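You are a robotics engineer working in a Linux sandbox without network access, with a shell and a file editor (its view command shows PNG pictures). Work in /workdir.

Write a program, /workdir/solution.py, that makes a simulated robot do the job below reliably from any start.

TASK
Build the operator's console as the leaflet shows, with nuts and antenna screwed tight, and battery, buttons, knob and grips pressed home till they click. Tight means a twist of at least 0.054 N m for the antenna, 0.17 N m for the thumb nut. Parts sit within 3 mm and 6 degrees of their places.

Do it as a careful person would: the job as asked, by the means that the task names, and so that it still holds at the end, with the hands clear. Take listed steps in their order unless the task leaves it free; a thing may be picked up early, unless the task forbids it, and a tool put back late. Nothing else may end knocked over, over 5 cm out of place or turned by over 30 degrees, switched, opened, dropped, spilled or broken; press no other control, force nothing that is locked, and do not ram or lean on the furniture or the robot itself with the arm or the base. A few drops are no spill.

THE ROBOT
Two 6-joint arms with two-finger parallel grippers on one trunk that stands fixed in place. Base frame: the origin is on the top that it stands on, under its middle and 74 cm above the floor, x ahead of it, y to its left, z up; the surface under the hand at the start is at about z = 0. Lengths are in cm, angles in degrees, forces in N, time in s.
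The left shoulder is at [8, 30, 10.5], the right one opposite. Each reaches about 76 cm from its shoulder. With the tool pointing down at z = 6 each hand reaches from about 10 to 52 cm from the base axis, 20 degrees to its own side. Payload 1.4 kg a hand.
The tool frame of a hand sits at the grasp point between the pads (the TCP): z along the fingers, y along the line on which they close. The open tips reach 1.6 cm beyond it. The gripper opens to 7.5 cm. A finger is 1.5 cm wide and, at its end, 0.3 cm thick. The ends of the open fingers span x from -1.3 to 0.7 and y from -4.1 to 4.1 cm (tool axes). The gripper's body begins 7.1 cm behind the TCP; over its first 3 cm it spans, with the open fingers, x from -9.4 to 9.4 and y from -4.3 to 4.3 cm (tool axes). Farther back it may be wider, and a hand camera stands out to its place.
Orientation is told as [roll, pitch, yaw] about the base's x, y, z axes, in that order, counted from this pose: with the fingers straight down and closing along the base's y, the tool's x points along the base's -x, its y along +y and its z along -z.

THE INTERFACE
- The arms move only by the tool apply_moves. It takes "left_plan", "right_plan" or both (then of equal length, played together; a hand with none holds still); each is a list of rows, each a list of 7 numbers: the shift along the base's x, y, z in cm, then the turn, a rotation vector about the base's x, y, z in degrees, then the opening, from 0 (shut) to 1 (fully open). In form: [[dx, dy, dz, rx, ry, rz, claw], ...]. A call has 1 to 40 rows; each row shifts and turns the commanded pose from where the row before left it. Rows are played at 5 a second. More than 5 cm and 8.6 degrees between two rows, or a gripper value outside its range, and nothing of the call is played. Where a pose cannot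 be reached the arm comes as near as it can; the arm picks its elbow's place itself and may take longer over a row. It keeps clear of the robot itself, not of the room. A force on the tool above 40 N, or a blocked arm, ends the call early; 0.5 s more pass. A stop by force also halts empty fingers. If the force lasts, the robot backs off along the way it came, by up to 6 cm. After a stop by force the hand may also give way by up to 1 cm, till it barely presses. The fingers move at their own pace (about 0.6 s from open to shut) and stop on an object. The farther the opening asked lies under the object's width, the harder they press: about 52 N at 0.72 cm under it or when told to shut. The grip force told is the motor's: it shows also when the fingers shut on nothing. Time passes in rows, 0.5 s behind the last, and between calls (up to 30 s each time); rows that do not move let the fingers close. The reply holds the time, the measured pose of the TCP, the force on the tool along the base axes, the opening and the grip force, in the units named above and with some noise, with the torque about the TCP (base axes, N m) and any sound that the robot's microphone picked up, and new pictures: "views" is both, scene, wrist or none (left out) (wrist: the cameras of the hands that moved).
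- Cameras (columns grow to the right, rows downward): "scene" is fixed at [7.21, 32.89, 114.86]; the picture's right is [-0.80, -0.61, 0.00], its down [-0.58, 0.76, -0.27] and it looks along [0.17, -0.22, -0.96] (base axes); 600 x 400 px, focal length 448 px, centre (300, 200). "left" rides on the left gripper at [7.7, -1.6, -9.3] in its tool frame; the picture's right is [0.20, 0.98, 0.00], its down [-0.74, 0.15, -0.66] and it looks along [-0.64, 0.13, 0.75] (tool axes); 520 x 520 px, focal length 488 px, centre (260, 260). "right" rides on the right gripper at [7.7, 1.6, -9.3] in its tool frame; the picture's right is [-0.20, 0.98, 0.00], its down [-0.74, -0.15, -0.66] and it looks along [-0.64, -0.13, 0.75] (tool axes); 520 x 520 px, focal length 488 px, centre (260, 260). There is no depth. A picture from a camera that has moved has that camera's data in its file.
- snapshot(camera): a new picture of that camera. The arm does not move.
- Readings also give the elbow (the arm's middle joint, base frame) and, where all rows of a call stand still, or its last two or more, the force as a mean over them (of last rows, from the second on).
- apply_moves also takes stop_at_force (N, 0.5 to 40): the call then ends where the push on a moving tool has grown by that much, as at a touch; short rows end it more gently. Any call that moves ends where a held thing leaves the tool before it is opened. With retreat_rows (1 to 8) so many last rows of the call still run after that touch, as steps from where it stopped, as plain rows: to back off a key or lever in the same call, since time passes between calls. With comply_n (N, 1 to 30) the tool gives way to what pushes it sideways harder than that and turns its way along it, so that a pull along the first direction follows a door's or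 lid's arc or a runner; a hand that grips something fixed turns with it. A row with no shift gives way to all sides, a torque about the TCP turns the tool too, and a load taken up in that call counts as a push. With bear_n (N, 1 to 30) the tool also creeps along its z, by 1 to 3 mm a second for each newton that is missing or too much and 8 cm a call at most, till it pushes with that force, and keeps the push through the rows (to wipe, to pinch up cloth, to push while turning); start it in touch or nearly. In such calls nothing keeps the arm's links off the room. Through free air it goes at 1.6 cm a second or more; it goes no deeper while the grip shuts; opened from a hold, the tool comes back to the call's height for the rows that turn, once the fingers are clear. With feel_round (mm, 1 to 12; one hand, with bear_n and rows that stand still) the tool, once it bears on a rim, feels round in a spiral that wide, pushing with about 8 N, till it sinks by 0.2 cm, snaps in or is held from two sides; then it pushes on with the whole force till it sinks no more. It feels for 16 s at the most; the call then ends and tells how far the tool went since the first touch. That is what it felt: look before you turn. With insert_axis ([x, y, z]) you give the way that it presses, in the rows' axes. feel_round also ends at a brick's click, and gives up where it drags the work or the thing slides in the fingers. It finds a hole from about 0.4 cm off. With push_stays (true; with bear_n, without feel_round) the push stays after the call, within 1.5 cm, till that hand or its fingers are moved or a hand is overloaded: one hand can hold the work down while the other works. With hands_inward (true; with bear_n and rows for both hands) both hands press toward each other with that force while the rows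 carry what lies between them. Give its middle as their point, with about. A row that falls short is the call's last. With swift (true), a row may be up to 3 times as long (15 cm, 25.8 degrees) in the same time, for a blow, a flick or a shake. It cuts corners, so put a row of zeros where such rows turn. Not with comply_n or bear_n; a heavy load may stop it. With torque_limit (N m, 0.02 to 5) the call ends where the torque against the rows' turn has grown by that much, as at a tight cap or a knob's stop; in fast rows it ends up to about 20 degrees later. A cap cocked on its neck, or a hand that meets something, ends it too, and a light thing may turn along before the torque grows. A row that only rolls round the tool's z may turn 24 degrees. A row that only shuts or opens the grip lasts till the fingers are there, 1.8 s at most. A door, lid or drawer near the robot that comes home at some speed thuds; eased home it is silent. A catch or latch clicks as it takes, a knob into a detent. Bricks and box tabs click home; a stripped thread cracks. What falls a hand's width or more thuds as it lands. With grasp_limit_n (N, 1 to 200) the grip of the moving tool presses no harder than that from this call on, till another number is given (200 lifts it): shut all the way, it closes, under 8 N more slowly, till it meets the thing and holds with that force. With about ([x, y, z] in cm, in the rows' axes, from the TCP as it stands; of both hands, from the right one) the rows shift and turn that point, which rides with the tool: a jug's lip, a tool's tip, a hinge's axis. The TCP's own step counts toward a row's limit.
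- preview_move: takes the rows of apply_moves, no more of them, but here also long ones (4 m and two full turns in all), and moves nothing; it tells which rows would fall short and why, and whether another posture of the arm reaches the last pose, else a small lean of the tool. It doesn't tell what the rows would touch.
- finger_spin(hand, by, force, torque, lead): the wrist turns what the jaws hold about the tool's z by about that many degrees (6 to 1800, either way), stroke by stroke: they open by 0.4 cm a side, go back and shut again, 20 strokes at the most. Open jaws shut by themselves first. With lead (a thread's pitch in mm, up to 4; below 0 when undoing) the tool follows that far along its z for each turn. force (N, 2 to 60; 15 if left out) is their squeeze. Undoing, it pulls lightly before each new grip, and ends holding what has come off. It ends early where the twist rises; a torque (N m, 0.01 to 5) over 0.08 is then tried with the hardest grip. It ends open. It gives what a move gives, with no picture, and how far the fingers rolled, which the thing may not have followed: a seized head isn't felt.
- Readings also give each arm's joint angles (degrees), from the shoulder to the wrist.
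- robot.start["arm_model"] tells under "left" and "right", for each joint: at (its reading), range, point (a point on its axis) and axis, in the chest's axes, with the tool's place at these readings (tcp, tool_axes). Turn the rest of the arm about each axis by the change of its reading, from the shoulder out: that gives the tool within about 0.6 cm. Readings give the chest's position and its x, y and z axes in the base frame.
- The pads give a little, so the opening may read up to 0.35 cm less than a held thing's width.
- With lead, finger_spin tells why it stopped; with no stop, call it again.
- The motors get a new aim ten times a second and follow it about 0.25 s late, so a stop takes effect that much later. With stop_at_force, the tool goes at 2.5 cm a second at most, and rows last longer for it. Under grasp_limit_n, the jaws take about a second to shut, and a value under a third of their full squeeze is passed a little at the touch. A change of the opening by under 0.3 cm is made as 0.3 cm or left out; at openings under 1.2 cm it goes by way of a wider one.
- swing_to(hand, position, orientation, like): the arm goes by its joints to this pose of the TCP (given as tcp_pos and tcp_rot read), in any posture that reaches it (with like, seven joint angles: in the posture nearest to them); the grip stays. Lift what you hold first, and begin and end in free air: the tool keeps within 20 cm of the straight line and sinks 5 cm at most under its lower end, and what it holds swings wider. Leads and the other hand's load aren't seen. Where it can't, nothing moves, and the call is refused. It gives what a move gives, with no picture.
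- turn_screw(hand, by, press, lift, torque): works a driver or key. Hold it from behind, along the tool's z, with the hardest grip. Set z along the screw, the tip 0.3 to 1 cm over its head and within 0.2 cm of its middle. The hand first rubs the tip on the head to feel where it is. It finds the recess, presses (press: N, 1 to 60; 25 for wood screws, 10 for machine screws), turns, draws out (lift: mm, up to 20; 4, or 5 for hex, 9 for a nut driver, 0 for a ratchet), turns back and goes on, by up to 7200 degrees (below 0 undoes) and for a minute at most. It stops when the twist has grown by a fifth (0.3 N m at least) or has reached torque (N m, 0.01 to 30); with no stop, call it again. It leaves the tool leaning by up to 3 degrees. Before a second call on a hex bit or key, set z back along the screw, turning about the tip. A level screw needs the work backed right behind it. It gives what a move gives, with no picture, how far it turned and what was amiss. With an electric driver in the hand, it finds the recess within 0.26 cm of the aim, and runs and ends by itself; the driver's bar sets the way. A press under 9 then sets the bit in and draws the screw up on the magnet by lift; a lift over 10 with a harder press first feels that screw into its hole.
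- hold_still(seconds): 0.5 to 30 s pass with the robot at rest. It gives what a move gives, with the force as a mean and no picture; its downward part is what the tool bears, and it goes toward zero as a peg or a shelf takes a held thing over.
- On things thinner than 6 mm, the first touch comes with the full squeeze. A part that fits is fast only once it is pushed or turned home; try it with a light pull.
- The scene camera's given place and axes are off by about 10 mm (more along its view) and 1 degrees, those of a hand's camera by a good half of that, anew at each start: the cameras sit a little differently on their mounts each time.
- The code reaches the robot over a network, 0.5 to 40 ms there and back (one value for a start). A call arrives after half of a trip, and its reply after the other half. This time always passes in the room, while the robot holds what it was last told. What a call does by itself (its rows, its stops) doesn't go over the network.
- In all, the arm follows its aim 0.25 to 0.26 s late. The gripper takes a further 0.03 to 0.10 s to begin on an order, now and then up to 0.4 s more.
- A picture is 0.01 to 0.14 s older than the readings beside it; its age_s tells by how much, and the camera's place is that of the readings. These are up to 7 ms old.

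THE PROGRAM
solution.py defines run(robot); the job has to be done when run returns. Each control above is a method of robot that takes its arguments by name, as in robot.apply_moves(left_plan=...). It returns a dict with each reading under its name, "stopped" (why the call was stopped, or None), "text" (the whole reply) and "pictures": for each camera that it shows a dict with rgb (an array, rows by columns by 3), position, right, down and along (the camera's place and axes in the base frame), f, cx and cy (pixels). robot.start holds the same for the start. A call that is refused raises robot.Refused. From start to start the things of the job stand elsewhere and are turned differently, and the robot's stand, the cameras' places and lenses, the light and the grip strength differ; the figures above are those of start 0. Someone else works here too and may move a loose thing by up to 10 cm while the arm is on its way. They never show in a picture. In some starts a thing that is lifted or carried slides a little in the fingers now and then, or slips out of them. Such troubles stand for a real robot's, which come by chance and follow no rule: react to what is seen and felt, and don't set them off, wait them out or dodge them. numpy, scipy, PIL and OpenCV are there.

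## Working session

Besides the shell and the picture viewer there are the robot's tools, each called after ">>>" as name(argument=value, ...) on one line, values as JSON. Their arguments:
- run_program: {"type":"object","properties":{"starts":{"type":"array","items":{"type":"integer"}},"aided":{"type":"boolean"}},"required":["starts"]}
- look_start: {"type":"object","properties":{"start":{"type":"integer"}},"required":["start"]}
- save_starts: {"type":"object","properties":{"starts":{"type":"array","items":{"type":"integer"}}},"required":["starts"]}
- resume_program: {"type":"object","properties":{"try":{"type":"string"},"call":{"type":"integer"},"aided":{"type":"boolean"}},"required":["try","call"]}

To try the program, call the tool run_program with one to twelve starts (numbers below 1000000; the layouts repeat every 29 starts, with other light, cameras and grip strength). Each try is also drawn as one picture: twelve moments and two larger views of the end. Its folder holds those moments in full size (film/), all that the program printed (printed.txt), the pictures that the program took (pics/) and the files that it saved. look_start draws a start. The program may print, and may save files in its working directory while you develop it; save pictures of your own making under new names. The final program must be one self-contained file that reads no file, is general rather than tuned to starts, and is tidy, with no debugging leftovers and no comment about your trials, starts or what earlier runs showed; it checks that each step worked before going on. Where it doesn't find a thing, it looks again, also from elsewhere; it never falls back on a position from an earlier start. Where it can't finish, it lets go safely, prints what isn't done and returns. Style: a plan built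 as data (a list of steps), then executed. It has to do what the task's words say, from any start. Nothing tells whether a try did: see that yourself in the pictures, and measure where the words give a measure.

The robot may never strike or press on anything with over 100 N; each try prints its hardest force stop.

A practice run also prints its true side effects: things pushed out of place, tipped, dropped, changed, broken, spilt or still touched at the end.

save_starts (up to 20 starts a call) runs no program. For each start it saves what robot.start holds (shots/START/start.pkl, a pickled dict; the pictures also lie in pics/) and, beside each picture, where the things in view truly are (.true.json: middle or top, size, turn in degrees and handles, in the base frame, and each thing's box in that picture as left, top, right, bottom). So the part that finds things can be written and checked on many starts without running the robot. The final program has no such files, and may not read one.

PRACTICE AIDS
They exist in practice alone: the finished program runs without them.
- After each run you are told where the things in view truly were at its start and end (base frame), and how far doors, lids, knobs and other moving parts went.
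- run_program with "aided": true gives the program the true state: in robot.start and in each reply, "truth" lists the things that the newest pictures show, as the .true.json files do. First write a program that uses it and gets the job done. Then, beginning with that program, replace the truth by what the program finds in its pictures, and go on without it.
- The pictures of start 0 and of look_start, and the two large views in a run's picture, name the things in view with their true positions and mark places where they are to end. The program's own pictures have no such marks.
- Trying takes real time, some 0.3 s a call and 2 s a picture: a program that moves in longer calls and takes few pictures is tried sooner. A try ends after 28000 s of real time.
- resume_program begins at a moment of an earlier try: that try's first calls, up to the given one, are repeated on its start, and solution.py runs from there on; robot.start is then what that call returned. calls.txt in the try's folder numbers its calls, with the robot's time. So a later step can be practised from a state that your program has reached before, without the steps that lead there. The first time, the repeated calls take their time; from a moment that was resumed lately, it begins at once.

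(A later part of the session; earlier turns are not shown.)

View /workdir/tmp/s.png

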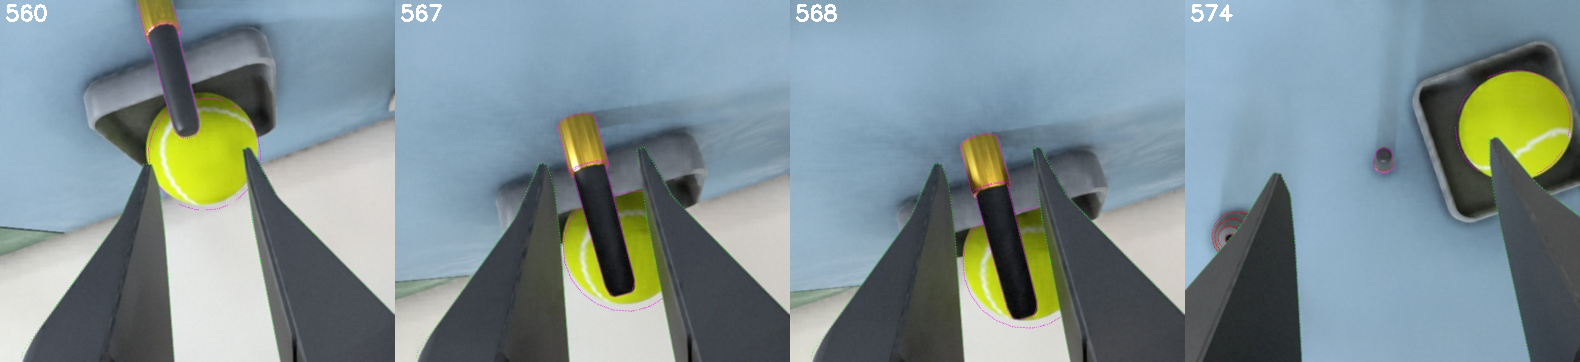

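```bash
cd /workdir; wc -l src/*.py; cat src/e_world.py
```

```text
   151 src/a_geom.py
   152 src/b_parts.py
   244 src/c_vision.py
    79 src/d_arm.py
   326 src/e_world.py
   275 src/f_hand.py
   168 src/g_paths.py
   145 src/h_plan.py
   436 src/i_job.py
  1976 total
# ----------------------------------------------------------------------------------------------
# The world: one Kalman filter holds the errors of both arms and the places of all things
# ----------------------------------------------------------------------------------------------

OFFSETS, SLACK, MOUNT, STAND = (np.arange(6) + 6 * part for part in range(4))
ARM_DOUBT = np.r_[[2, 2, 2, 2.5, 2.5, 3], [0.08, 0.04, 0.05, 0.08, 0.08, 0.1],
                  [0.45, 0.45, 0.8, 0.5, 0.5, 0.5], [0.25, 0.25, 0.5, 0.5, 0.8, 0.1]]
FLAT = [0, 1, 5]


class Thing:
    """Its place is x, y and yaw on the table or, once fitted, in the case; rest is its pose on that place."""

    def __init__(self, kind, slots):
        self.kind, self.slots = kind, slots
        self.rest, self.parent, self.step, self.known = np.eye(4), None, None, False
        self.failures = []


class World:
    def __init__(self):
        kinds = [kind for kind in KINDS.values() for _ in range(kind.count)]
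        first = 2 * len(ARM_DOUBT)
        self.things = [Thing(kind, first + 3 * number + np.arange(3)) for number, kind in enumerate(kinds)]
        self.case, self.hints = self.things[0], []
        self.cov = np.diag(np.r_[ARM_DOUBT, ARM_DOUBT, np.ones(3 * len(kinds))] ** 2)
        self.state = np.zeros(len(self.cov))

    def forget(self, slots, values, spreads):
        self.cov[slots, :] = self.cov[:, slots] = 0
        self.state[slots], self.cov[slots, slots] = values, np.square(spreads)

    def loosen(self, slots, spreads):
        self.cov[slots, slots] += np.square(spreads)

    def put(self, thing, place, spreads=(3, 3, 20), rest=None, parent=None):
        thing.rest, thing.parent, thing.known = np.eye(4) if rest is None else rest, parent, True
        thing.failures = []
        self.forget(thing.slots, place, spreads)

    def lose(self, thing, near):
        """A thing is not where it was thought to be; the search for it will begin near that place."""
        thing.known, thing.parent, thing.step = False, None, None
        self.hints.append((2.0, thing.kind.name, near))

    def ground(self, thing):
        x, y, yaw = self.state[thing.slots]
        return (self.ground(thing.parent) if thing.parent else np.eye(4)) @ pose([x, y, 0], yaw=yaw)

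    def frame(self, thing):
        return self.ground(thing) @ thing.rest

    def loose(self, name):
        return [thing for thing in self.things if thing.kind.name == name and thing.known and not thing.parent]

    def slopes(self, arm, frame, thing=None):
        """How the pose of a frame, as the arm's camera sees it, changes with each entry of the state."""
        slopes = np.zeros((6, len(self.state)))
        _, pivots, axes = arm.chain.links(arm.true(arm.link))
        local = inv(frame) @ arm.stand()
        axes = axes @ local[:3, :3].T
        joints = np.c_[np.radians(np.cross(carry(local, pivots), axes)), axes].T
        slopes[:, arm.slots] = -np.c_[joints, joints, transfer(frame, arm.camera()), transfer(frame, arm.stand())]
        while thing:
            about = self.ground(thing) @ pose(yaw=-self.state[thing.slots[2]])
            slopes[:, thing.slots] = transfer(frame, about)[:, FLAT]
            thing = thing.parent
        return slopes

    def learn(self, slopes, doubt, step, gained):
        """Takes in a fit that began with this doubt and moved its pose by step."""
        link = self.cov @ slopes.T
        self.state += link @ np.linalg.solve(doubt, step)
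        self.cov -= link @ np.linalg.solve(np.eye(6) + gained @ doubt, gained) @ link.T
        self.cov = (self.cov + self.cov.T) / 2


def model_doubt(shape, frame):
    """What a fit cannot tell, because a shape is never quite the thing: mostly its distance and its tilt."""
    ray = carry(inv(frame), [0, 0, 0]) - shape.middle
    doubt = np.diag(np.r_[[0.012] * 3, [0.06 + 1.5 / shape.size] * 3] ** 2)
    doubt[:3, :3] += np.outer(ray, ray) * (0.002 + 0.025 / shape.size) ** 2
    return doubt


class Match:
    """A shape fitted to a picture: from a guess with the given doubt, or from the likeliest of some starts."""

    def __init__(self, picture, shape, guess, doubt, others, starts=()):
        self.doubt = doubt + model_doubt(shape, guess)
        ray = carry(guess, shape.middle) @ guess[:3, :3]
        blur = picture.focal / max(norm(ray), 8) * np.sqrt(np.linalg.eigvalsh(doubt[:3, :3])[-1])
        deep = 3 * np.sqrt(unit(ray) @ doubt[:3, :3] @ unit(ray))
        slid, fits = [slide(picture, shape, start, 10, deep, others) for start in starts], []
        if not starts and blur > 2.5:
            count = round(np.sqrt(doubt[5, 5]) / 2.5) if shape.size > 15 else 0
            slid = [slide(picture, shape, guess @ pose(yaw=4 * turns), 3 * blur, deep, others)
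                    for turns in range(-count, count + 1)]
        for start, _ in sorted(slid, key=lambda result: -result[1])[:3] + [(guess, 0)] * (not starts):
            if all(result[1] < 0.65 for result in fits):
                fits.append(fit(picture, shape, guess, self.doubt, others, start))
        self.frame, self.edges, self.gained = max(fits, key=lambda result: result[1])
        self.step = step_of(inv(guess) @ self.frame)
        self.surprise = float(self.step @ np.linalg.solve(self.doubt, self.step))
        self.sight = Sight(picture, shape, self.frame, others)
        self.merit = self.edges * self.sight.likeness * np.exp(-self.surprise / 60)
        near = norm(carry(self.frame, shape.middle) - carry(guess, shape.middle)) < 0.9
        self.good = self.edges > 0.5 and self.sight.likeness > 0.15 and self.surprise < 30 and (near or self.merit > 0.3)

    def convinces(self, kind):
        """Whether the fit is good enough for a thing that was not expected there."""
        if not self.good or self.merit < 0.38 or self.sight.likeness < 0.4:
            return False
        if kind.shape.size > 10:
            return self.sight.area > (10000 if kind.period else 3000)
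        return self.edges > 0.58 and self.sight.share > 0.7 and self.sight.alone > 0.4


class Look:
    """Brings the world up to date with one picture of a hand's camera."""

    def __init__(self, world, arm, data):
        self.world, self.arm, self.seen, self.holding = world, arm, {}, False
        self.picture = picture = Picture(data, arm.gains)
        picture.up = arm.camera()[2, :3]
        world.forget(arm.slots[SLACK], 0, ARM_DOUBT[SLACK])
        world.loosen(arm.slots[OFFSETS], [0.02] * 6)
        world.loosen(world.case.slots, [0.02, 0.02, 0.05])
        hand = fingers(arm.opening)
        if not arm.mounted:
            self.find_fingers(hand)
        picture.hand = [(hand, inv(arm.mount()))]
        if arm.held:
            self.holding = self.follow_held()
            picture.hand.append((arm.held.kind.pinched(arm.opening), arm.hold))

    def body(self, thing):
        shape = thing.kind.pinched(self.arm.opening) if thing is self.arm.pinching else thing.kind.shape
        return shape, inv(self.arm.camera()) @ self.world.frame(thing)

    def around(self, shape, frame, things):
        """Those of the things that overlap a shape in the picture."""
        box = self.picture.frames(shape, frame)
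        bodies = [self.body(thing) for thing in things if thing.known and box]
        boxes = [self.picture.frames(*body) for body in bodies]
        return [body for body, other in zip(bodies, boxes)
                if other and (other[0] < box[1] + 10).all() and (other[1] > box[0] - 10).all()]

    def scene(self, thing):
        body = self.body(thing)
        return *body, self.around(*body, [other for other in self.world.things if other is not thing])

    def find_fingers(self, hand):
        """Where the fingers appear tells how the camera sits on the hand."""
        slopes = np.zeros((6, len(self.world.state)))
        slopes[:, self.arm.slots[MOUNT]] = -transfer(np.eye(4), self.arm.mount())
        match = Match(self.picture, hand, inv(self.arm.mount()), slopes @ self.world.cov @ slopes.T, [])
        note("fingers", self.arm.name, match.edges, match.surprise, match.step)  #dbg
        if match.edges > 0.62 and match.surprise < 30:
            self.world.learn(slopes, match.doubt, match.step, match.gained)
            self.arm.mounted = True

    def follow_held(self):
        """Checks that the part is still in the fingers, and takes note where it has slid in them."""
        arm = self.arm
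        shape = arm.held.kind.pinched(arm.opening)
        others = self.around(shape, arm.hold, self.world.things)
        about = transfer(arm.grip(), pose(PAD))
        match = None
        for scale in (1, 4):
            doubt = about @ np.diag((scale * np.array([0.03, 0.02, 0.08, 0.3, 2.0, 0.3])) ** 2) @ about.T
            wider = Match(self.picture, shape, arm.hold, doubt, others)
            note("  held", scale, "edges", wider.edges, "like", wider.sight.likeness, "surprise", wider.surprise, wider.step)  #dbg
            if not match or (wider.edges > match.edges + 0.12 and wider.surprise < 30):
                match = wider
            if match.edges > 0.75:
                break
        if match.edges < 0.42 or abs(arm.opening - arm.width) > 0.6:
            pad = inv(arm.grip()) @ pose(PAD)
            swings = [pad @ pose(axes=turn([0, lean, 0])) @ inv(pad) for lean in range(-21, 22, 7)]
            starts = [arm.hold @ swing @ pose(-drop * UP) for swing in swings for drop in np.arange(0, 3.6, 0.5)]
            doubt = about @ np.diag(np.square([0.7, 0.1, 0.7, 2, 10, 4])) @ about.T + np.diag(np.eye(6)[2] * 2)
            wider = Match(self.picture, shape, arm.hold, doubt, others, starts)
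            note("  held wide edges", wider.edges, "like", wider.sight.likeness, "surprise", wider.surprise, wider.step)  #dbg
            if wider.edges > max(0.5, match.edges + 0.15) and wider.merit > 0.2:
                match = wider
        corners = [self.picture.project(carry(frame, shape.corners)) for frame in (arm.hold, match.frame)]
        drift = np.linalg.norm(corners[0] - corners[1], axis=1)[self.picture.inside(corners[0])].mean()
        if match.edges > 0.5:
            drift > 2.2 and note("SLID", shape.size, drift, match.step)  #dbg
            arm.hold, arm.width = match.frame if drift > 2.2 else arm.hold, arm.opening
        return match.edges > 0.15 and arm.opening > 0.25 and abs(arm.opening - arm.width) < 0.6

    def track(self, thing, shift=0.0, starts=()):
        """Fits a known thing where it should be, or within shift of that; forgets it where it has gone."""
        world = self.world
        shape, frame, others = self.scene(thing)
        sight, mark = Sight(self.picture, shape, frame, others), thing.parent and shape.size > 8
        least = 0 if mark else 0.3 if shift else 0.5
        if sight.area < 200 or (sight.share < least and sight.area < 5000) or norm(frame[:3, 3]) > 65:
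            return False
        slopes = world.slopes(self.arm, world.frame(thing), thing)
        slots = np.r_[(world.case if mark else thing).slots, self.arm.slots[SLACK]]
        spreads = np.r_[shift, shift, min(10, 60 / shape.size) * shift, [0 if self.seen else min(shift, 0.5)] * 6]
        leeway = np.c_[slopes[:, slots] * spreads, np.diag([0.5, 0.5, 0.5, 3, 3, 3]) * thing.kind.vague]
        match = Match(self.picture, shape, frame, slopes @ world.cov @ slopes.T + leeway @ leeway.T, others, starts)
        match.good |= thing is self.arm.pinching and match.edges > 0.55 and match.surprise < 50
        note("  track", thing.kind.name, shift, "edges", match.edges, "like", match.sight.likeness, "surprise", match.surprise, "share", sight.share, "bare", sight.bare, match.step[:3], match.good)  #dbg
        if match.good:
            world.loosen(slots, spreads)
            world.learn(slopes, match.doubt, match.step, match.gained)
            self.seen[thing] = match
            self.arm.oriented |= bool(mark) or thing is world.case
        elif not shift and (not thing.parent or mark and match.edges > 0.5):
            return self.track(thing, 0.3 if mark else 0.7)
        elif sight.bare > 0.6 and not thing.parent and thing is not world.case:
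            thing.known = False
        return match.good

    def gauge(self, thing):
        """Fits a part that may not be down on its seat."""
        shape, frame, others = self.scene(thing)
        slopes = self.world.slopes(self.arm, self.world.frame(thing), thing)
        doubt = slopes @ self.world.cov @ slopes.T + np.diag(np.square([0, 0, 0.3, 2, 2, 0]))
        match = Match(self.picture, shape, frame, doubt, others)
        note("GAUGE", thing.kind.name, "edges", match.edges, "like", match.sight.likeness, "surprise", match.surprise, "share", match.sight.share, match.step)  #dbg
        return match

    def track_all(self):
        """Tracks what is in view, first the parts of the console that show most."""
        things = [thing for thing in self.world.things if thing.known and self.picture.frames(*self.body(thing))]
        for thing in sorted(things, key=lambda one: -Sight(self.picture, *self.scene(one)).area * (not one.kind.vague)):
            self.track(thing)

    def on_table(self, pixels, height):
        camera = self.arm.camera()
        rays = self.picture.rays(pixels) @ camera[:3, :3].T
        return camera[:3, 3] + rays * (height - camera[2, 3]) / np.minimum(rays[..., 2:], -0.05)

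    def height_doubt(self):
        slopes = self.world.slopes(self.arm, pose(self.on_table(self.picture.centre, 0)))[2]
        return np.sqrt(slopes @ self.world.cov @ slopes)

    def place_of(self, frame, rest):
        """The place on the table that a pose in the camera's frame stands for."""
        ground = frame @ inv(rest)
        return [*self.on_table(self.picture.project(ground[:3, 3]), 0)[:2], yaw_of(self.arm.camera() @ ground)]

    def blobs(self):
        """The patches that are neither table nor anything seen, largest first, each with its outline."""
        picture = self.picture
        taken = picture.cover([*picture.hand, *(self.body(thing) for thing in self.seen)])
        taken = cv2.dilate(taken, np.ones((9, 9), np.uint8)) > 0
        mask = cv2.morphologyEx((~picture.bare & ~taken).astype(np.uint8), cv2.MORPH_OPEN, np.ones((3, 3), np.uint8))
        free = cv2.erode((~taken).astype(np.uint8), np.ones((5, 5), np.uint8), borderValue=0) > 0
        count, labels, stats, _ = cv2.connectedComponentsWithStats(mask)
        for number in sorted(range(1, count), key=lambda number: -stats[number, 4]):
            if stats[number, 4] > 120:
                blob = (labels == number).astype(np.uint8)
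                outline = max(cv2.findContours(blob, cv2.RETR_EXTERNAL, cv2.CHAIN_APPROX_NONE)[0], key=len)[:, 0]
                yield np.argwhere(blob)[:, ::-1], outline, free[outline[:, 1], outline[:, 0]]

    def guesses(self, kind, pixels, outline, free):
        """The poses, in the camera's frame, in which a thing of this kind could have made the patch."""
        shape, whole, deep = kind.shape, free.mean() > 0.9, 2.5 * self.height_doubt()
        chords = np.roll(self.on_table(outline, 1), -8, 0) - self.on_table(outline, 1)
        square = np.degrees(np.angle(((chords[:, 0] + 1j * chords[:, 1]) ** 4)[free & np.roll(free, -8)].sum())) / 4
        for rest in [np.eye(4)]:
            middle = carry(rest, shape.middle)
            spot = self.on_table(pixels.mean(0), 0.7 * middle[2])
            yaws = square + np.arange(0, kind.period or 1, 90)
            for yaw in np.r_[yaws - 22, yaws, yaws + 22] if kind.period and shape.size < 16 else yaws:
                frame = inv(self.arm.camera()) @ pose([*spot[:2], 0], yaw=yaw) @ pose([*-middle[:2], 0]) @ rest
                area = Sight(self.picture, shape, frame).area
                if (0.3 if whole else 0.2) * area < len(pixels) < 2.2 * area:
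                    reach = shape.size * (0.18 if whole else 0.32) * self.picture.focal / norm(frame[:3, 3])
                    yield *slide(self.picture, shape, frame, reach, deep), rest

    def identify(self, kind, pixels, outline, free):
        """The best fits of a kind to a patch, or to what the patch has of its colours, each with its rest."""
        every = len(pixels) // 1500 + 1
        colours = self.picture.smooth[pixels[::every, 1], pixels[::every, 0]]
        similar = np.repeat(likeness(colours[:, None], 0.85 * kind.palette).max(1) > 0.4, every)[:len(pixels)]
        pixels = pixels if similar.mean() > 0.55 else pixels[similar]
        if len(pixels) < 120:
            return
        for frame, _, rest in sorted(self.guesses(kind, pixels, outline, free), key=lambda guess: -guess[1])[:3]:
            x, y, yaw = self.place_of(frame, rest)
            ground = pose([x, y, 0], yaw=yaw)
            slopes = self.world.slopes(self.arm, ground @ rest)
            leeway = transfer(ground @ rest, ground)[:, FLAT] * [0.5, 0.5, min(12, 80 / kind.shape.size)]
            doubt = slopes @ self.world.cov @ slopes.T + leeway @ leeway.T
            frame = inv(self.arm.camera()) @ ground @ rest
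            yield Match(self.picture, kind.shape, frame, doubt, self.around(kind.shape, frame, self.seen), [frame]), rest

    def discover(self):
        """Finds out what the patches are that nothing accounts for."""
        tried = set()
        while blob := next((blob for blob in self.blobs() if len(blob[0]) not in tried), None):
            tried.add(len(blob[0]))
            if norm(self.on_table(blob[0].mean(0), 0) - self.arm.camera()[:3, 3]) < 60:
                self.explain(blob)

    def explain(self, blob):
        world, found = self.world, []
        for kind in KINDS.values():
            missing = [thing for thing in world.things if thing.kind is kind and thing not in self.seen
                       and not thing.parent and thing is not self.arm.held]
            if missing:
                found += [(match, rest, missing) for match, rest in self.identify(kind, *blob)]
        note(" blob", len(blob[0]), self.on_table(blob[0].mean(0), 0)[:2], [(e[2][0].kind.name, f'{e[0].merit:.2f} {e[0].edges:.2f} {e[0].sight.share:.2f}') for e in sorted(found, key=lambda e: -e[0].merit)[:3]])  #dbg
        match, rest, missing = max(found, key=lambda entry: entry[0].merit, default=(None, None, None))
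        if not match:
            return
        kind, place = missing[0].kind, self.place_of(match.frame, rest)
        rival = max((entry[0].merit for entry in found if entry[2][0].kind is not kind), default=0)
        ways = {one: norm(world.state[one.slots[:2]] - place[:2]) if one.known else 3 for one in missing}
        thing = min(ways, key=ways.get)
        askew = kind.name == "leaflet" and abs(wrap(place[2] + 90)) > 30
        grazed = kind.shape.size < 10 and unit(match.frame[:3, 3]) @ self.picture.up > -0.65
        if match.convinces(kind) and match.merit > max(1.25 * rival, 0.55 * (ways[thing] > 13)) and not (askew or grazed):
            note(" FOUND", thing.kind.name, np.array(place), thing.known and world.state[thing.slots])  #dbg
            world.put(thing, place, (10, 10, 60), rest)
            self.track(thing, starts=[match.frame])
        elif match.merit > 0.15:
            world.hints.append((match.merit, kind.name, place))
```

```bash
cd /workdir; cat src/i_job.py
```

```text
# ----------------------------------------------------------------------------------------------
# The job
# ----------------------------------------------------------------------------------------------

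LOOKOUTS = [(31, 8), (13, 11), (46, 8), (47, 26), (33, 25), (22, 32), (13, 50), (30, 46), (47, 44), (44, 58), (28, 60)]
PITCH, IDLE_TWIST = 0.1, 0.05


class Job:
    def __init__(self, robot):
        self.robot, self.world = robot, World()
        self.arms = [Arm(robot, self.world, name) for name in ("left", "right")]
        self.wall = max(45, robot.start["left_tcp_pos"][1] + 8)

    def begin(self):
        for arm in self.arms:
            self.look(arm, self.robot.start)
            arm.swing(arm.q)
        self.survey(lambda: all(thing.known for thing in self.world.things))

    def room(self, arm, but=None):
        return Room(arm, self.wall, but)

    def look(self, arm, reply=None, touching=False):
        reply = reply if reply and arm.name in reply.get("pictures", {}) else self.robot.snapshot(camera=arm.name)
        look = Look(self.world, arm, reply["pictures"][arm.name])
        look.track_all()
        if arm.held and not look.holding and (arm.opening < 0.25 or not touching):
            shown(look)  #dbg
            raise Trouble("the part has moved in the fingers")
        look.discover()
        if self.world.case.known:
            self.wall = self.world.frame(self.world.case)[1, 3] + 58
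        shown(look)  #dbg
        return look

    def cloud(self, arm):
        cloud = hand_cloud(max(arm.opening, arm.claw * WIDEST))
        return np.vstack([cloud, part_cloud(arm.held.kind, arm.grip())]) if arm.held else cloud

    def drive(self, arm, goal, level=CRUISE, **options):
        room, cloud = self.room(arm), self.cloud(arm)
        path = room.route(arm.link, goal, cloud, level)
        if path is None:
            first, second = room.route(arm.link, PARK, cloud, level), room.route(PARK, goal, cloud, level)
            if first is None or second is None:
                raise Trouble("there is no free way for the arm")
            path = first + second
        return arm.move(path, **options)

    def park(self, arm, turns=(45, 25, 0)):
        """Folds an arm away, turned outward as far as the wall allows."""
        postures = PARK - np.outer(turns, np.eye(6)[0])
        goal = postures[np.append(self.room(arm).clearance(postures, self.cloud(arm))[:-1] > 2.5, True).argmax()]
        if np.abs(arm.link - goal).max() > 5:
            try:
                self.drive(arm, goal)
            except Trouble:
                if arm.held or arm.height(PAD) < 6:
                    raise
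                arm.swing(goal)

    def travel(self, arm, goal, level=CRUISE):
        """Moves an arm to a posture, with the other one out of the way, and looks."""
        self.park(self.arms[arm is self.arms[0]])
        return self.look(arm, self.drive(arm, goal, level, views="wrist"))

    def view(self, spot, distance=34.0, arms=()):
        """Looks down on a spot of the table, with the nearer hand if none is named."""
        spot = np.array([*spot[:2], 0.0])
        for arm in arms or sorted(self.arms, key=lambda one: -one.side * spot[1])[:1 if abs(spot[1]) > 12 else 2]:
            for reach in (distance, 0.85 * distance, 1.15 * distance):
                posture = self.room(arm).viewpoint(spot, reach)
                if posture is not None:
                    arm.claw = 1.0
                    with suppress(Trouble):
                        return self.travel(arm, posture)
        note("NO VIEW", spot)  #dbg
        return None

    def survey(self, done, shift=0.0):
        """Looks over the table, side by side and from the middle outward, until done() says so."""
        for side in (1, -1):
            for x, y in LOOKOUTS:
                middle = self.world.state[self.world.case.slots[1]] if self.world.case.known else 0
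                if done():
                    return
                if abs(side * y - middle) < 56:
                    self.view([x + shift, side * (y + shift)])

    def find(self, name):
        """The loose things of a kind; looks again, closer and from elsewhere, until there is one."""
        world = self.world
        for shift in (0, -5, 4):
            hints = sorted((hint for hint in world.hints if hint[1] == name), key=lambda hint: -hint[0])
            world.hints = [hint for hint in world.hints if hint[1] != name]
            for _, _, place in hints[:4]:
                if not world.loose(name):
                    self.view(place, 27)
            self.survey(lambda: world.loose(name), shift)
            if world.loose(name):
                return world.loose(name)
        raise Trouble(f"the {name} is nowhere to be seen")

    def orient(self, arm):
        """Finds the console again for an arm that has missed it: either of the two may be off its place."""
        world, arm.oriented = self.world, False
        for distance, doubt in ((34, 0), (38, 0.3), (30, 0.6), (40, 1)):
            if not arm.oriented:
                world.loosen(np.r_[world.case.slots, arm.slots[OFFSETS]], doubt * np.r_[3, 3, 8, [1] * 6])
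                self.view(world.frame(world.case)[:2, 3], distance, [arm])

    def base(self, step):
        """The thing that a step's part goes onto, and the part's place on it."""
        bases = [thing for thing in self.world.things if thing.kind.name == step.base and (thing.step or step.base == "case")]
        base = min(bases, key=lambda thing: norm(np.subtract(step.place, thing.step.place)) if thing.step else 0)
        return base, np.subtract(step.place, base.step.place if base.step else 0)

    def seat(self, step):
        base, place = self.base(step)
        return self.world.ground(base) @ pose([*place, step.seat])

    def home_in(self, arm, target, point, gap, tolerance, lever=0.0):
        """Hovers gap above the pose target(), so that lowering the shoulder alone lands a point of the tool there."""
        look = None
        for count in range(7):
            goal = target()
            height = carry(goal, point)[2]
            miss = norm(arm.miss(goal, point, lever))
            tilt = tilt_of(goal @ inv(arm.tool(arm.lowered(arm.link, point, height))))
            far = arm.height(point) > height + gap + 0.6
            astray = miss > (0.5 if lever else 0.75) or tilt > (1.5 if far else 3 + 0.5 * count)
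            note("  home", miss * 10, "over", arm.height(point) - height, "tilt", tilt)  #dbg
            if look and not astray and miss < 1.3 * tolerance and arm.height(point) > height + 0.15:
                break
            if astray:
                hover = arm.lowered(arm.posture(goal, arm.link)[0], point, height + gap)
                arm.move(self.room(arm).column(hover, arm.height(point) - height - gap)[::-1], 0.3)
            if not -0.25 < arm.height(point) - height - gap < 0.45:
                arm.sink(point, height + gap)
            if look:
                with suppress(Unreachable):
                    arm.trim(goal, point, lever, tolerance)
            look = self.look(arm)
        return look

    def hover(self, grip, frame):
        """Looks at a pose of a part from above, with the hand ready for a grip on it."""
        grip.arm.claw = grip.opening / WIDEST
        return self.travel(grip.arm, self.room(grip.arm).column(grip.arm.posture(frame @ grip.tool)[0], 6.5)[-1])

    def pick(self, thing, grip):
        arm, world, kind = grip.arm, self.world, thing.kind
        before = world.frame(thing)
        thing.failures.append((self.arms.index(arm), (before @ grip.tool)[:3, :3]))
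        look = self.hover(grip, before)
        if thing not in look.seen:
            world.lose(thing, before[:2, 3])
        if thing not in look.seen or norm((world.frame(thing) - before)[:2, 3]) > 2:
            thing.failures = thing.failures[:-1]
            raise Trouble(f"the {kind.name} is not where it was")

        def target():
            return world.frame(thing) @ grip.tool

        if np.isinf(rate(self.room(arm, thing), target(), grip.opening, 1.5, -0.1)):
            raise Trouble(f"something is in the way of the {kind.name}")
        self.home_in(arm, target, PAD, 0.6, 0.08, 2.0 if kind.period else 0.0)
        self.look(arm, arm.settle(PAD, carry(target(), PAD)[2], views="wrist"))
        if norm(arm.miss(target(), PAD, 0)) > 0.45:
            raise Trouble(f"the fingers are not round the middle of the {kind.name}")
        arm.pinch(thing)
        if not kind.period:
            world.state[thing.slots[2]] += yaw_of(inv(world.frame(thing)) @ arm.tool() @ pose(axes=DOWN))
        look = Look(world, arm, self.robot.snapshot(camera=arm.name)["pictures"][arm.name])
        if not look.track(thing, 0.15) or abs(arm.opening - grip.width) > (1.1 if kind.soft else 0.6):
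            raise Trouble(f"the fingers have not taken the {kind.name} properly")
        arm.held, arm.hold, thing.known = thing, inv(arm.camera()) @ world.frame(thing), False
        arm.felt, arm.width = np.zeros(3), arm.opening
        note("GRIP", kind.name, arm.name, "opening", arm.opening, "pad in part", carry(inv(arm.grip()), PAD), "off", step_of(inv(grip.tool) @ inv(arm.grip())))  #dbg
        shown(look)  #dbg

    def bring(self, arm, frame, rise):
        """Carries the held part to rise above a pose or one that is as good; returns the turn between the two."""
        kind = arm.held.kind
        turns = np.array([pose(yaw=yaw) for yaw in range(0, 360, kind.period or 10)])
        for _ in range(4):
            room, grip = self.room(arm), arm.grip()
            tools = frame @ turns @ inv(grip)
            costs = np.min([rate(room, pose(UP * lift) @ tools, arm.opening + LET_GO, min(rise, 2.5) - lift) + 20 * lift
                            for lift in (0, 0.4)], axis=0)
            if not np.isfinite(costs.min()):
                raise Trouble("the hand cannot get there with this grip")
            if kind.tight:
                costs -= 0.2 * np.cumprod([np.roll(np.isfinite(costs), count) for count in range(20)], axis=0).sum(0)
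            best = costs.argmin()
            self.travel(arm, room.column(arm.posture(tools[best])[0], rise)[-1], 3)
            if norm(step_of(inv(grip) @ arm.grip()) / [1, 1, 1, 10, 10, 10]) < 0.5:
                return turns[best]
        raise Trouble("the part keeps sliding in the fingers")

    def let_go(self, arm):
        """Opens the fingers, rises and looks down."""
        arm.held = None
        if arm.pinching:
            arm.spread(LET_GO + (arm.pinching.kind.widths[0] if arm.pinching.kind.soft else arm.opening + 0.2))
        return self.look(arm, arm.move(self.room(arm).column(arm.link, 6.5)[1:], 0.4, views="wrist"))

    def set_down(self, arm, frame):
        thing = arm.held
        frame = frame @ self.bring(arm, frame, 2.5)
        point = arm.grip()[:3, 3]
        arm.move(self.room(arm).column(arm.posture(frame @ inv(arm.grip()), arm.link)[0], 2)[::-1], 0.2, False)
        arm.sink(point, -0.2, 2)
        arm.relax()
        there = arm.tool() @ arm.grip()
        self.world.put(thing, [*there[:2, 3], yaw_of(there)], (0.3, 0.3, 3))
        self.let_go(arm)

    def plan(self, step):
        """The best way to a step's seat for one of its parts; where there is none, the parts get a closer look."""
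        for gape in GAPES:
            things = [thing for thing in self.world.things if thing.step == step] or self.find(step.part)
            if any(feet_near(self.world.frame(thing)) for thing in things):
                for arm in self.arms:
                    self.park(arm)
            plan = min((Planner([self.room(arm, thing) for arm in self.arms], thing, self.seat(step), step, gape)
                        for thing in things), key=lambda one: one.cost)
            note("PLAN", step.part, plan.cost, plan.grip.arm.name, plan.frame[:2, 3], "lean", np.degrees(np.arcsin(-plan.grip.tool[2, :2])), None if plan.relay is None else plan.relay[:2, 3], gape)  #dbg
            if np.isfinite(plan.cost):
                return plan
            self.view(plan.frame[:2, 3], 27)
        raise Trouble(f"no grip suits the {step.part}")

    def fetch(self, step):
        """Takes a step's part in a grip with which it can be fitted; returns the arm that has it."""
        for _ in range(3):
            plan = self.plan(step)
            arm = plan.grip.arm
            if step.gate and plan.relay is None:
                arm.oriented = False
                self.hover(plan.grip, self.seat(step))
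                if not arm.oriented:
                    raise Astray(arm)
            self.pick(plan.thing, plan.grip)
            if plan.relay is None:
                return arm
            self.set_down(arm, plan.relay)
        raise Trouble(f"the {step.part} cannot be brought to its place")

    def engage(self, arm, step):
        """Brings the held part into its pocket or onto its pin. A first touch beside a pin's middle tells its height."""
        thing, lever, arm.oriented = arm.held, arm.held.kind.lever, bool(step.gate)
        turned = self.bring(arm, self.seat(step), max(step.entry + 1.8, step.gate + 2.4) - step.seat)

        def approach(height, aside, gap, tolerance):
            def target():
                return self.seat(step) @ turned @ pose(UP * (height - step.seat)) @ inv(arm.grip()) @ pose([0, aside, 0])
            self.home_in(arm, target, arm.grip()[:3, 3], gap, tolerance, lever)
            if not arm.oriented:
                raise Astray(arm)

        def sunk():
            """How far under the entry the part seems to have got."""
            self.look(arm, arm.play([arm.aim], views="wrist"), True)
            note("SUNK", step.part, aside, "below entry", step.entry - arm.level(), step_of(inv(self.seat(step) @ turned) @ arm.tool() @ arm.grip()))  #dbg
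            tell(self, arm.reply, [step.part])  #dbg
            return step.entry - arm.level()

        if step.gate:
            approach(step.gate, 0, 1.1, 0.15)
            arm.sink(arm.grip()[:3, 3], step.gate - 0.7)
        asides = [0.55, -0.65] if step.base != "case" or step.action == "screw" else []
        least, arm.clicked = 0.45, False
        for _ in range(6):
            aside = asides.pop(0) if asides else 0
            approach(step.entry, aside, 0.6, 0.12 if aside else 0.05)
            reach, force = (0.5, 3) if aside else (0.4 if step.action == "screw" else 0.8, 4)
            arm.sink(arm.grip()[:3, 3], step.entry - reach, force)
            under = sunk()
            if arm.clicked or not aside and (under > least or arm.wiggle(lever)):
                base, place = self.base(step)
                rest = pose(UP * (step.entry - (under if under > least else sunk())))
                self.world.put(thing, [*place, yaw_of(turned)], (0.06, 0.06, 0.3 + 0.8 / max(lever, 1)), rest, base)
                thing.step, thing.known = step, False
                return
            if under < 0.35 or not aside:
                ray, asides = unit(arm.hold[:3, 3]), []
                arm.felt += ray * (under - 0.06) / (arm.camera()[2, :3] @ ray)
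            least = 0.23
            arm.sink(arm.grip()[:3, 3], step.entry + 0.7)
        raise Trouble(f"the {step.part} does not go in")

    def lay(self, arm, step):
        kind = arm.held.kind
        for _ in range(3):
            arm.push(max(arm.level() - step.seat, 0), 3)
            reply = arm.reply  #dbg
            note("PUSH lay", step_of(inv(self.seat(step)) @ arm.tool() @ arm.grip()), reply[arm.name + "_force"])  #dbg
            tell(self, reply, [step.part])  #dbg
            if kind.soft or arm.level() < step.seat + 0.45:
                return
            arm.push(0.2, 3)
            if not arm.wiggle(kind.lever):
                break
        arm.held.step = None
        raise Trouble(f"the {step.part} does not go down")

    def press(self, arm, step):
        for force in (8, 14, 17, 20):
            if arm.clicked:
                return
            arm.push(0.2, force, upright=force > 14)
            reply = arm.reply  #dbg
            note("PUSH", force, step_of(inv(self.seat(step)) @ arm.tool() @ arm.grip()), reply[arm.name + "_force"])  #dbg
            tell(self, reply, [step.part])  #dbg
        if not arm.clicked:
            arm.held.step = None
            raise Trouble(f"the {step.part} does not click")

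    def stroke(self, arm, point, twists, enough, pace):
        """Turns what the hand grips as far as the wrist goes, a little at a time; returns the angle and the twist."""
        postures, done, twist = arm.orbit(arm.tool(), carry(arm.tool(), point), -1)[1:], 0, 0.0
        while done < len(postures) and twist < enough:
            part = postures[done:done + (1 if twist > 0.05 else pace)]
            twists.append(arm.move(part, 0.95, False)[arm.name + "_torque"][2])
            done, twist = done + len(part), twists[-1] - np.median(twists)
            note("SPUN", done * NOTCH, "twist", twist, twists[-1], arm.reply[arm.name + "_force"], "pad", arm.height(PAD))  #dbg
            tell(self, arm.reply, ["thumb nut", "antenna"])  #dbg
        return done * NOTCH, twist

    def regrip(self, arm, thing):
        """Opens the fingers round a part on its thread, turns them back and shuts them again."""
        width, height = arm.opening, thing.rest[2, 3] + thing.kind.level
        arm.relax()
        arm.held = None
        arm.spread(width + 2.0)

        def target():
            yaw = yaw_of(arm.tool() @ pose(axes=DOWN))
            return pose([*self.world.ground(thing)[:2, 3], height], turn([0, 0, yaw]) @ DOWN) @ pose(-PAD)

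        look = self.look(arm, arm.move(arm.orbit(target(), carry(target(), PAD), 1), free=False, views="wrist"))
        note("SPUN back", carry(arm.tool(), PAD) - carry(target(), PAD), "rest", thing.rest[2, 3])  #dbg
        look.gauge(thing)  #dbg
        if abs(arm.height(PAD) - height) > 0.25:
            arm.settle(PAD, height)
        arm.trim(target(), PAD, 0, 0.15)
        arm.pinch(thing)
        note("SPUN grip", carry(arm.tool(), PAD) - carry(target(), PAD), arm.opening)  #dbg
        if abs(arm.opening - width) > 0.35:
            raise Trouble(f"the fingers have missed the {thing.kind.name}")

    def screw(self, arm, step):
        thing, point, twists = arm.held, arm.grip()[:3, 3], [IDLE_TWIST] * 5
        enough, height = thing.kind.tight + 0.11, thing.rest[2, 3]
        arm.relax()
        for _ in range(120):
            angle, twist = self.stroke(arm, point, twists, enough, 4 if height > step.seat + 0.17 else 2)
            height -= PITCH * angle / 360
            thing.rest[2, 3], point = max(height, step.seat), PAD
            note("STROKE", angle, height, twist)  #dbg
            if twist >= enough:
                return
            if height < step.seat - 0.5:
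                break
            self.regrip(arm, thing)
        raise Trouble(f"the {step.part} does not get tight")

    def leave(self, arm, thing):
        """Lets go of a fitted part and checks, by how far the hand got and by a picture, that it is down on its seat."""
        step = thing.step
        felt = arm.level() - step.seat if step.action == "lay" and not thing.kind.soft else 0.0
        arm.relax()
        look = self.let_go(arm)
        thing.rest[2, 3], thing.known = step.seat, True
        match = look.gauge(thing)
        if match.edges < 0.45:
            match = (self.view(self.seat(step)[:2, 3], 30) or look).gauge(thing)
        if match.edges < 0.3 and step.action == "lay":
            self.world.lose(thing, self.seat(step)[:2, 3])
            raise Trouble(f"the {step.part} is not in its place")
        if felt + match.step[2] > 0.8:
            raise Trouble(f"the {step.part} is not down on its seat")

    def install(self, step):
        """Does one step of the plan, anew from what is seen where something goes wrong; tells whether it is done."""
        for _ in range(8):
            try:
                arm = self.fetch(step)
                thing = arm.held
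                if not thing.step:
                    self.engage(arm, step)
                getattr(self, step.action)(arm, step)
                self.leave(arm, thing)
                tell(self, arm.reply, [step.part])  #dbg
                note("DONE", step.part)  #dbg
                return True
            except (Trouble, self.robot.Refused) as trouble:
                note("TROUBLE", str(trouble))  #dbg
                self.recover(step)
                if isinstance(trouble, Astray):
                    self.orient(*trouble.args)
        return False

    def recover(self, step):
        """Leaves the hands empty and in free air."""
        for arm in self.arms:
            thing = arm.held
            if arm.pinching:
                with suppress(Trouble):
                    arm.relax()
            if thing and not thing.step:
                places = free_places(self.room(arm), thing.kind, [arm], arm.tool()[:2, 3])
                for frame in [*islice(places, 6), self.world.ground(thing)]:
                    with suppress(Trouble):
                        if arm.held and arm.opening > 0.25 and self.look(arm):
                            self.set_down(arm, frame)
                if arm.held:
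                    self.world.lose(thing, arm.tool()[:2, 3])
            if arm.pinching or arm.height(PAD) < CRUISE:
                with suppress(Trouble):
                    self.let_go(arm)
        for thing in self.world.things:
            thing.known |= thing.step == step


def run(robot):
    job, undone = Job(robot), list(PLAN)
    job.begin()
    while undone and job.install(undone[0]):
        undone.pop(0)
    for arm in job.arms:
        with suppress(Trouble, robot.Refused):
            job.park(arm)
    print("Not done: " + ", ".join(step.part for step in undone) if undone else "The console is built.")
```

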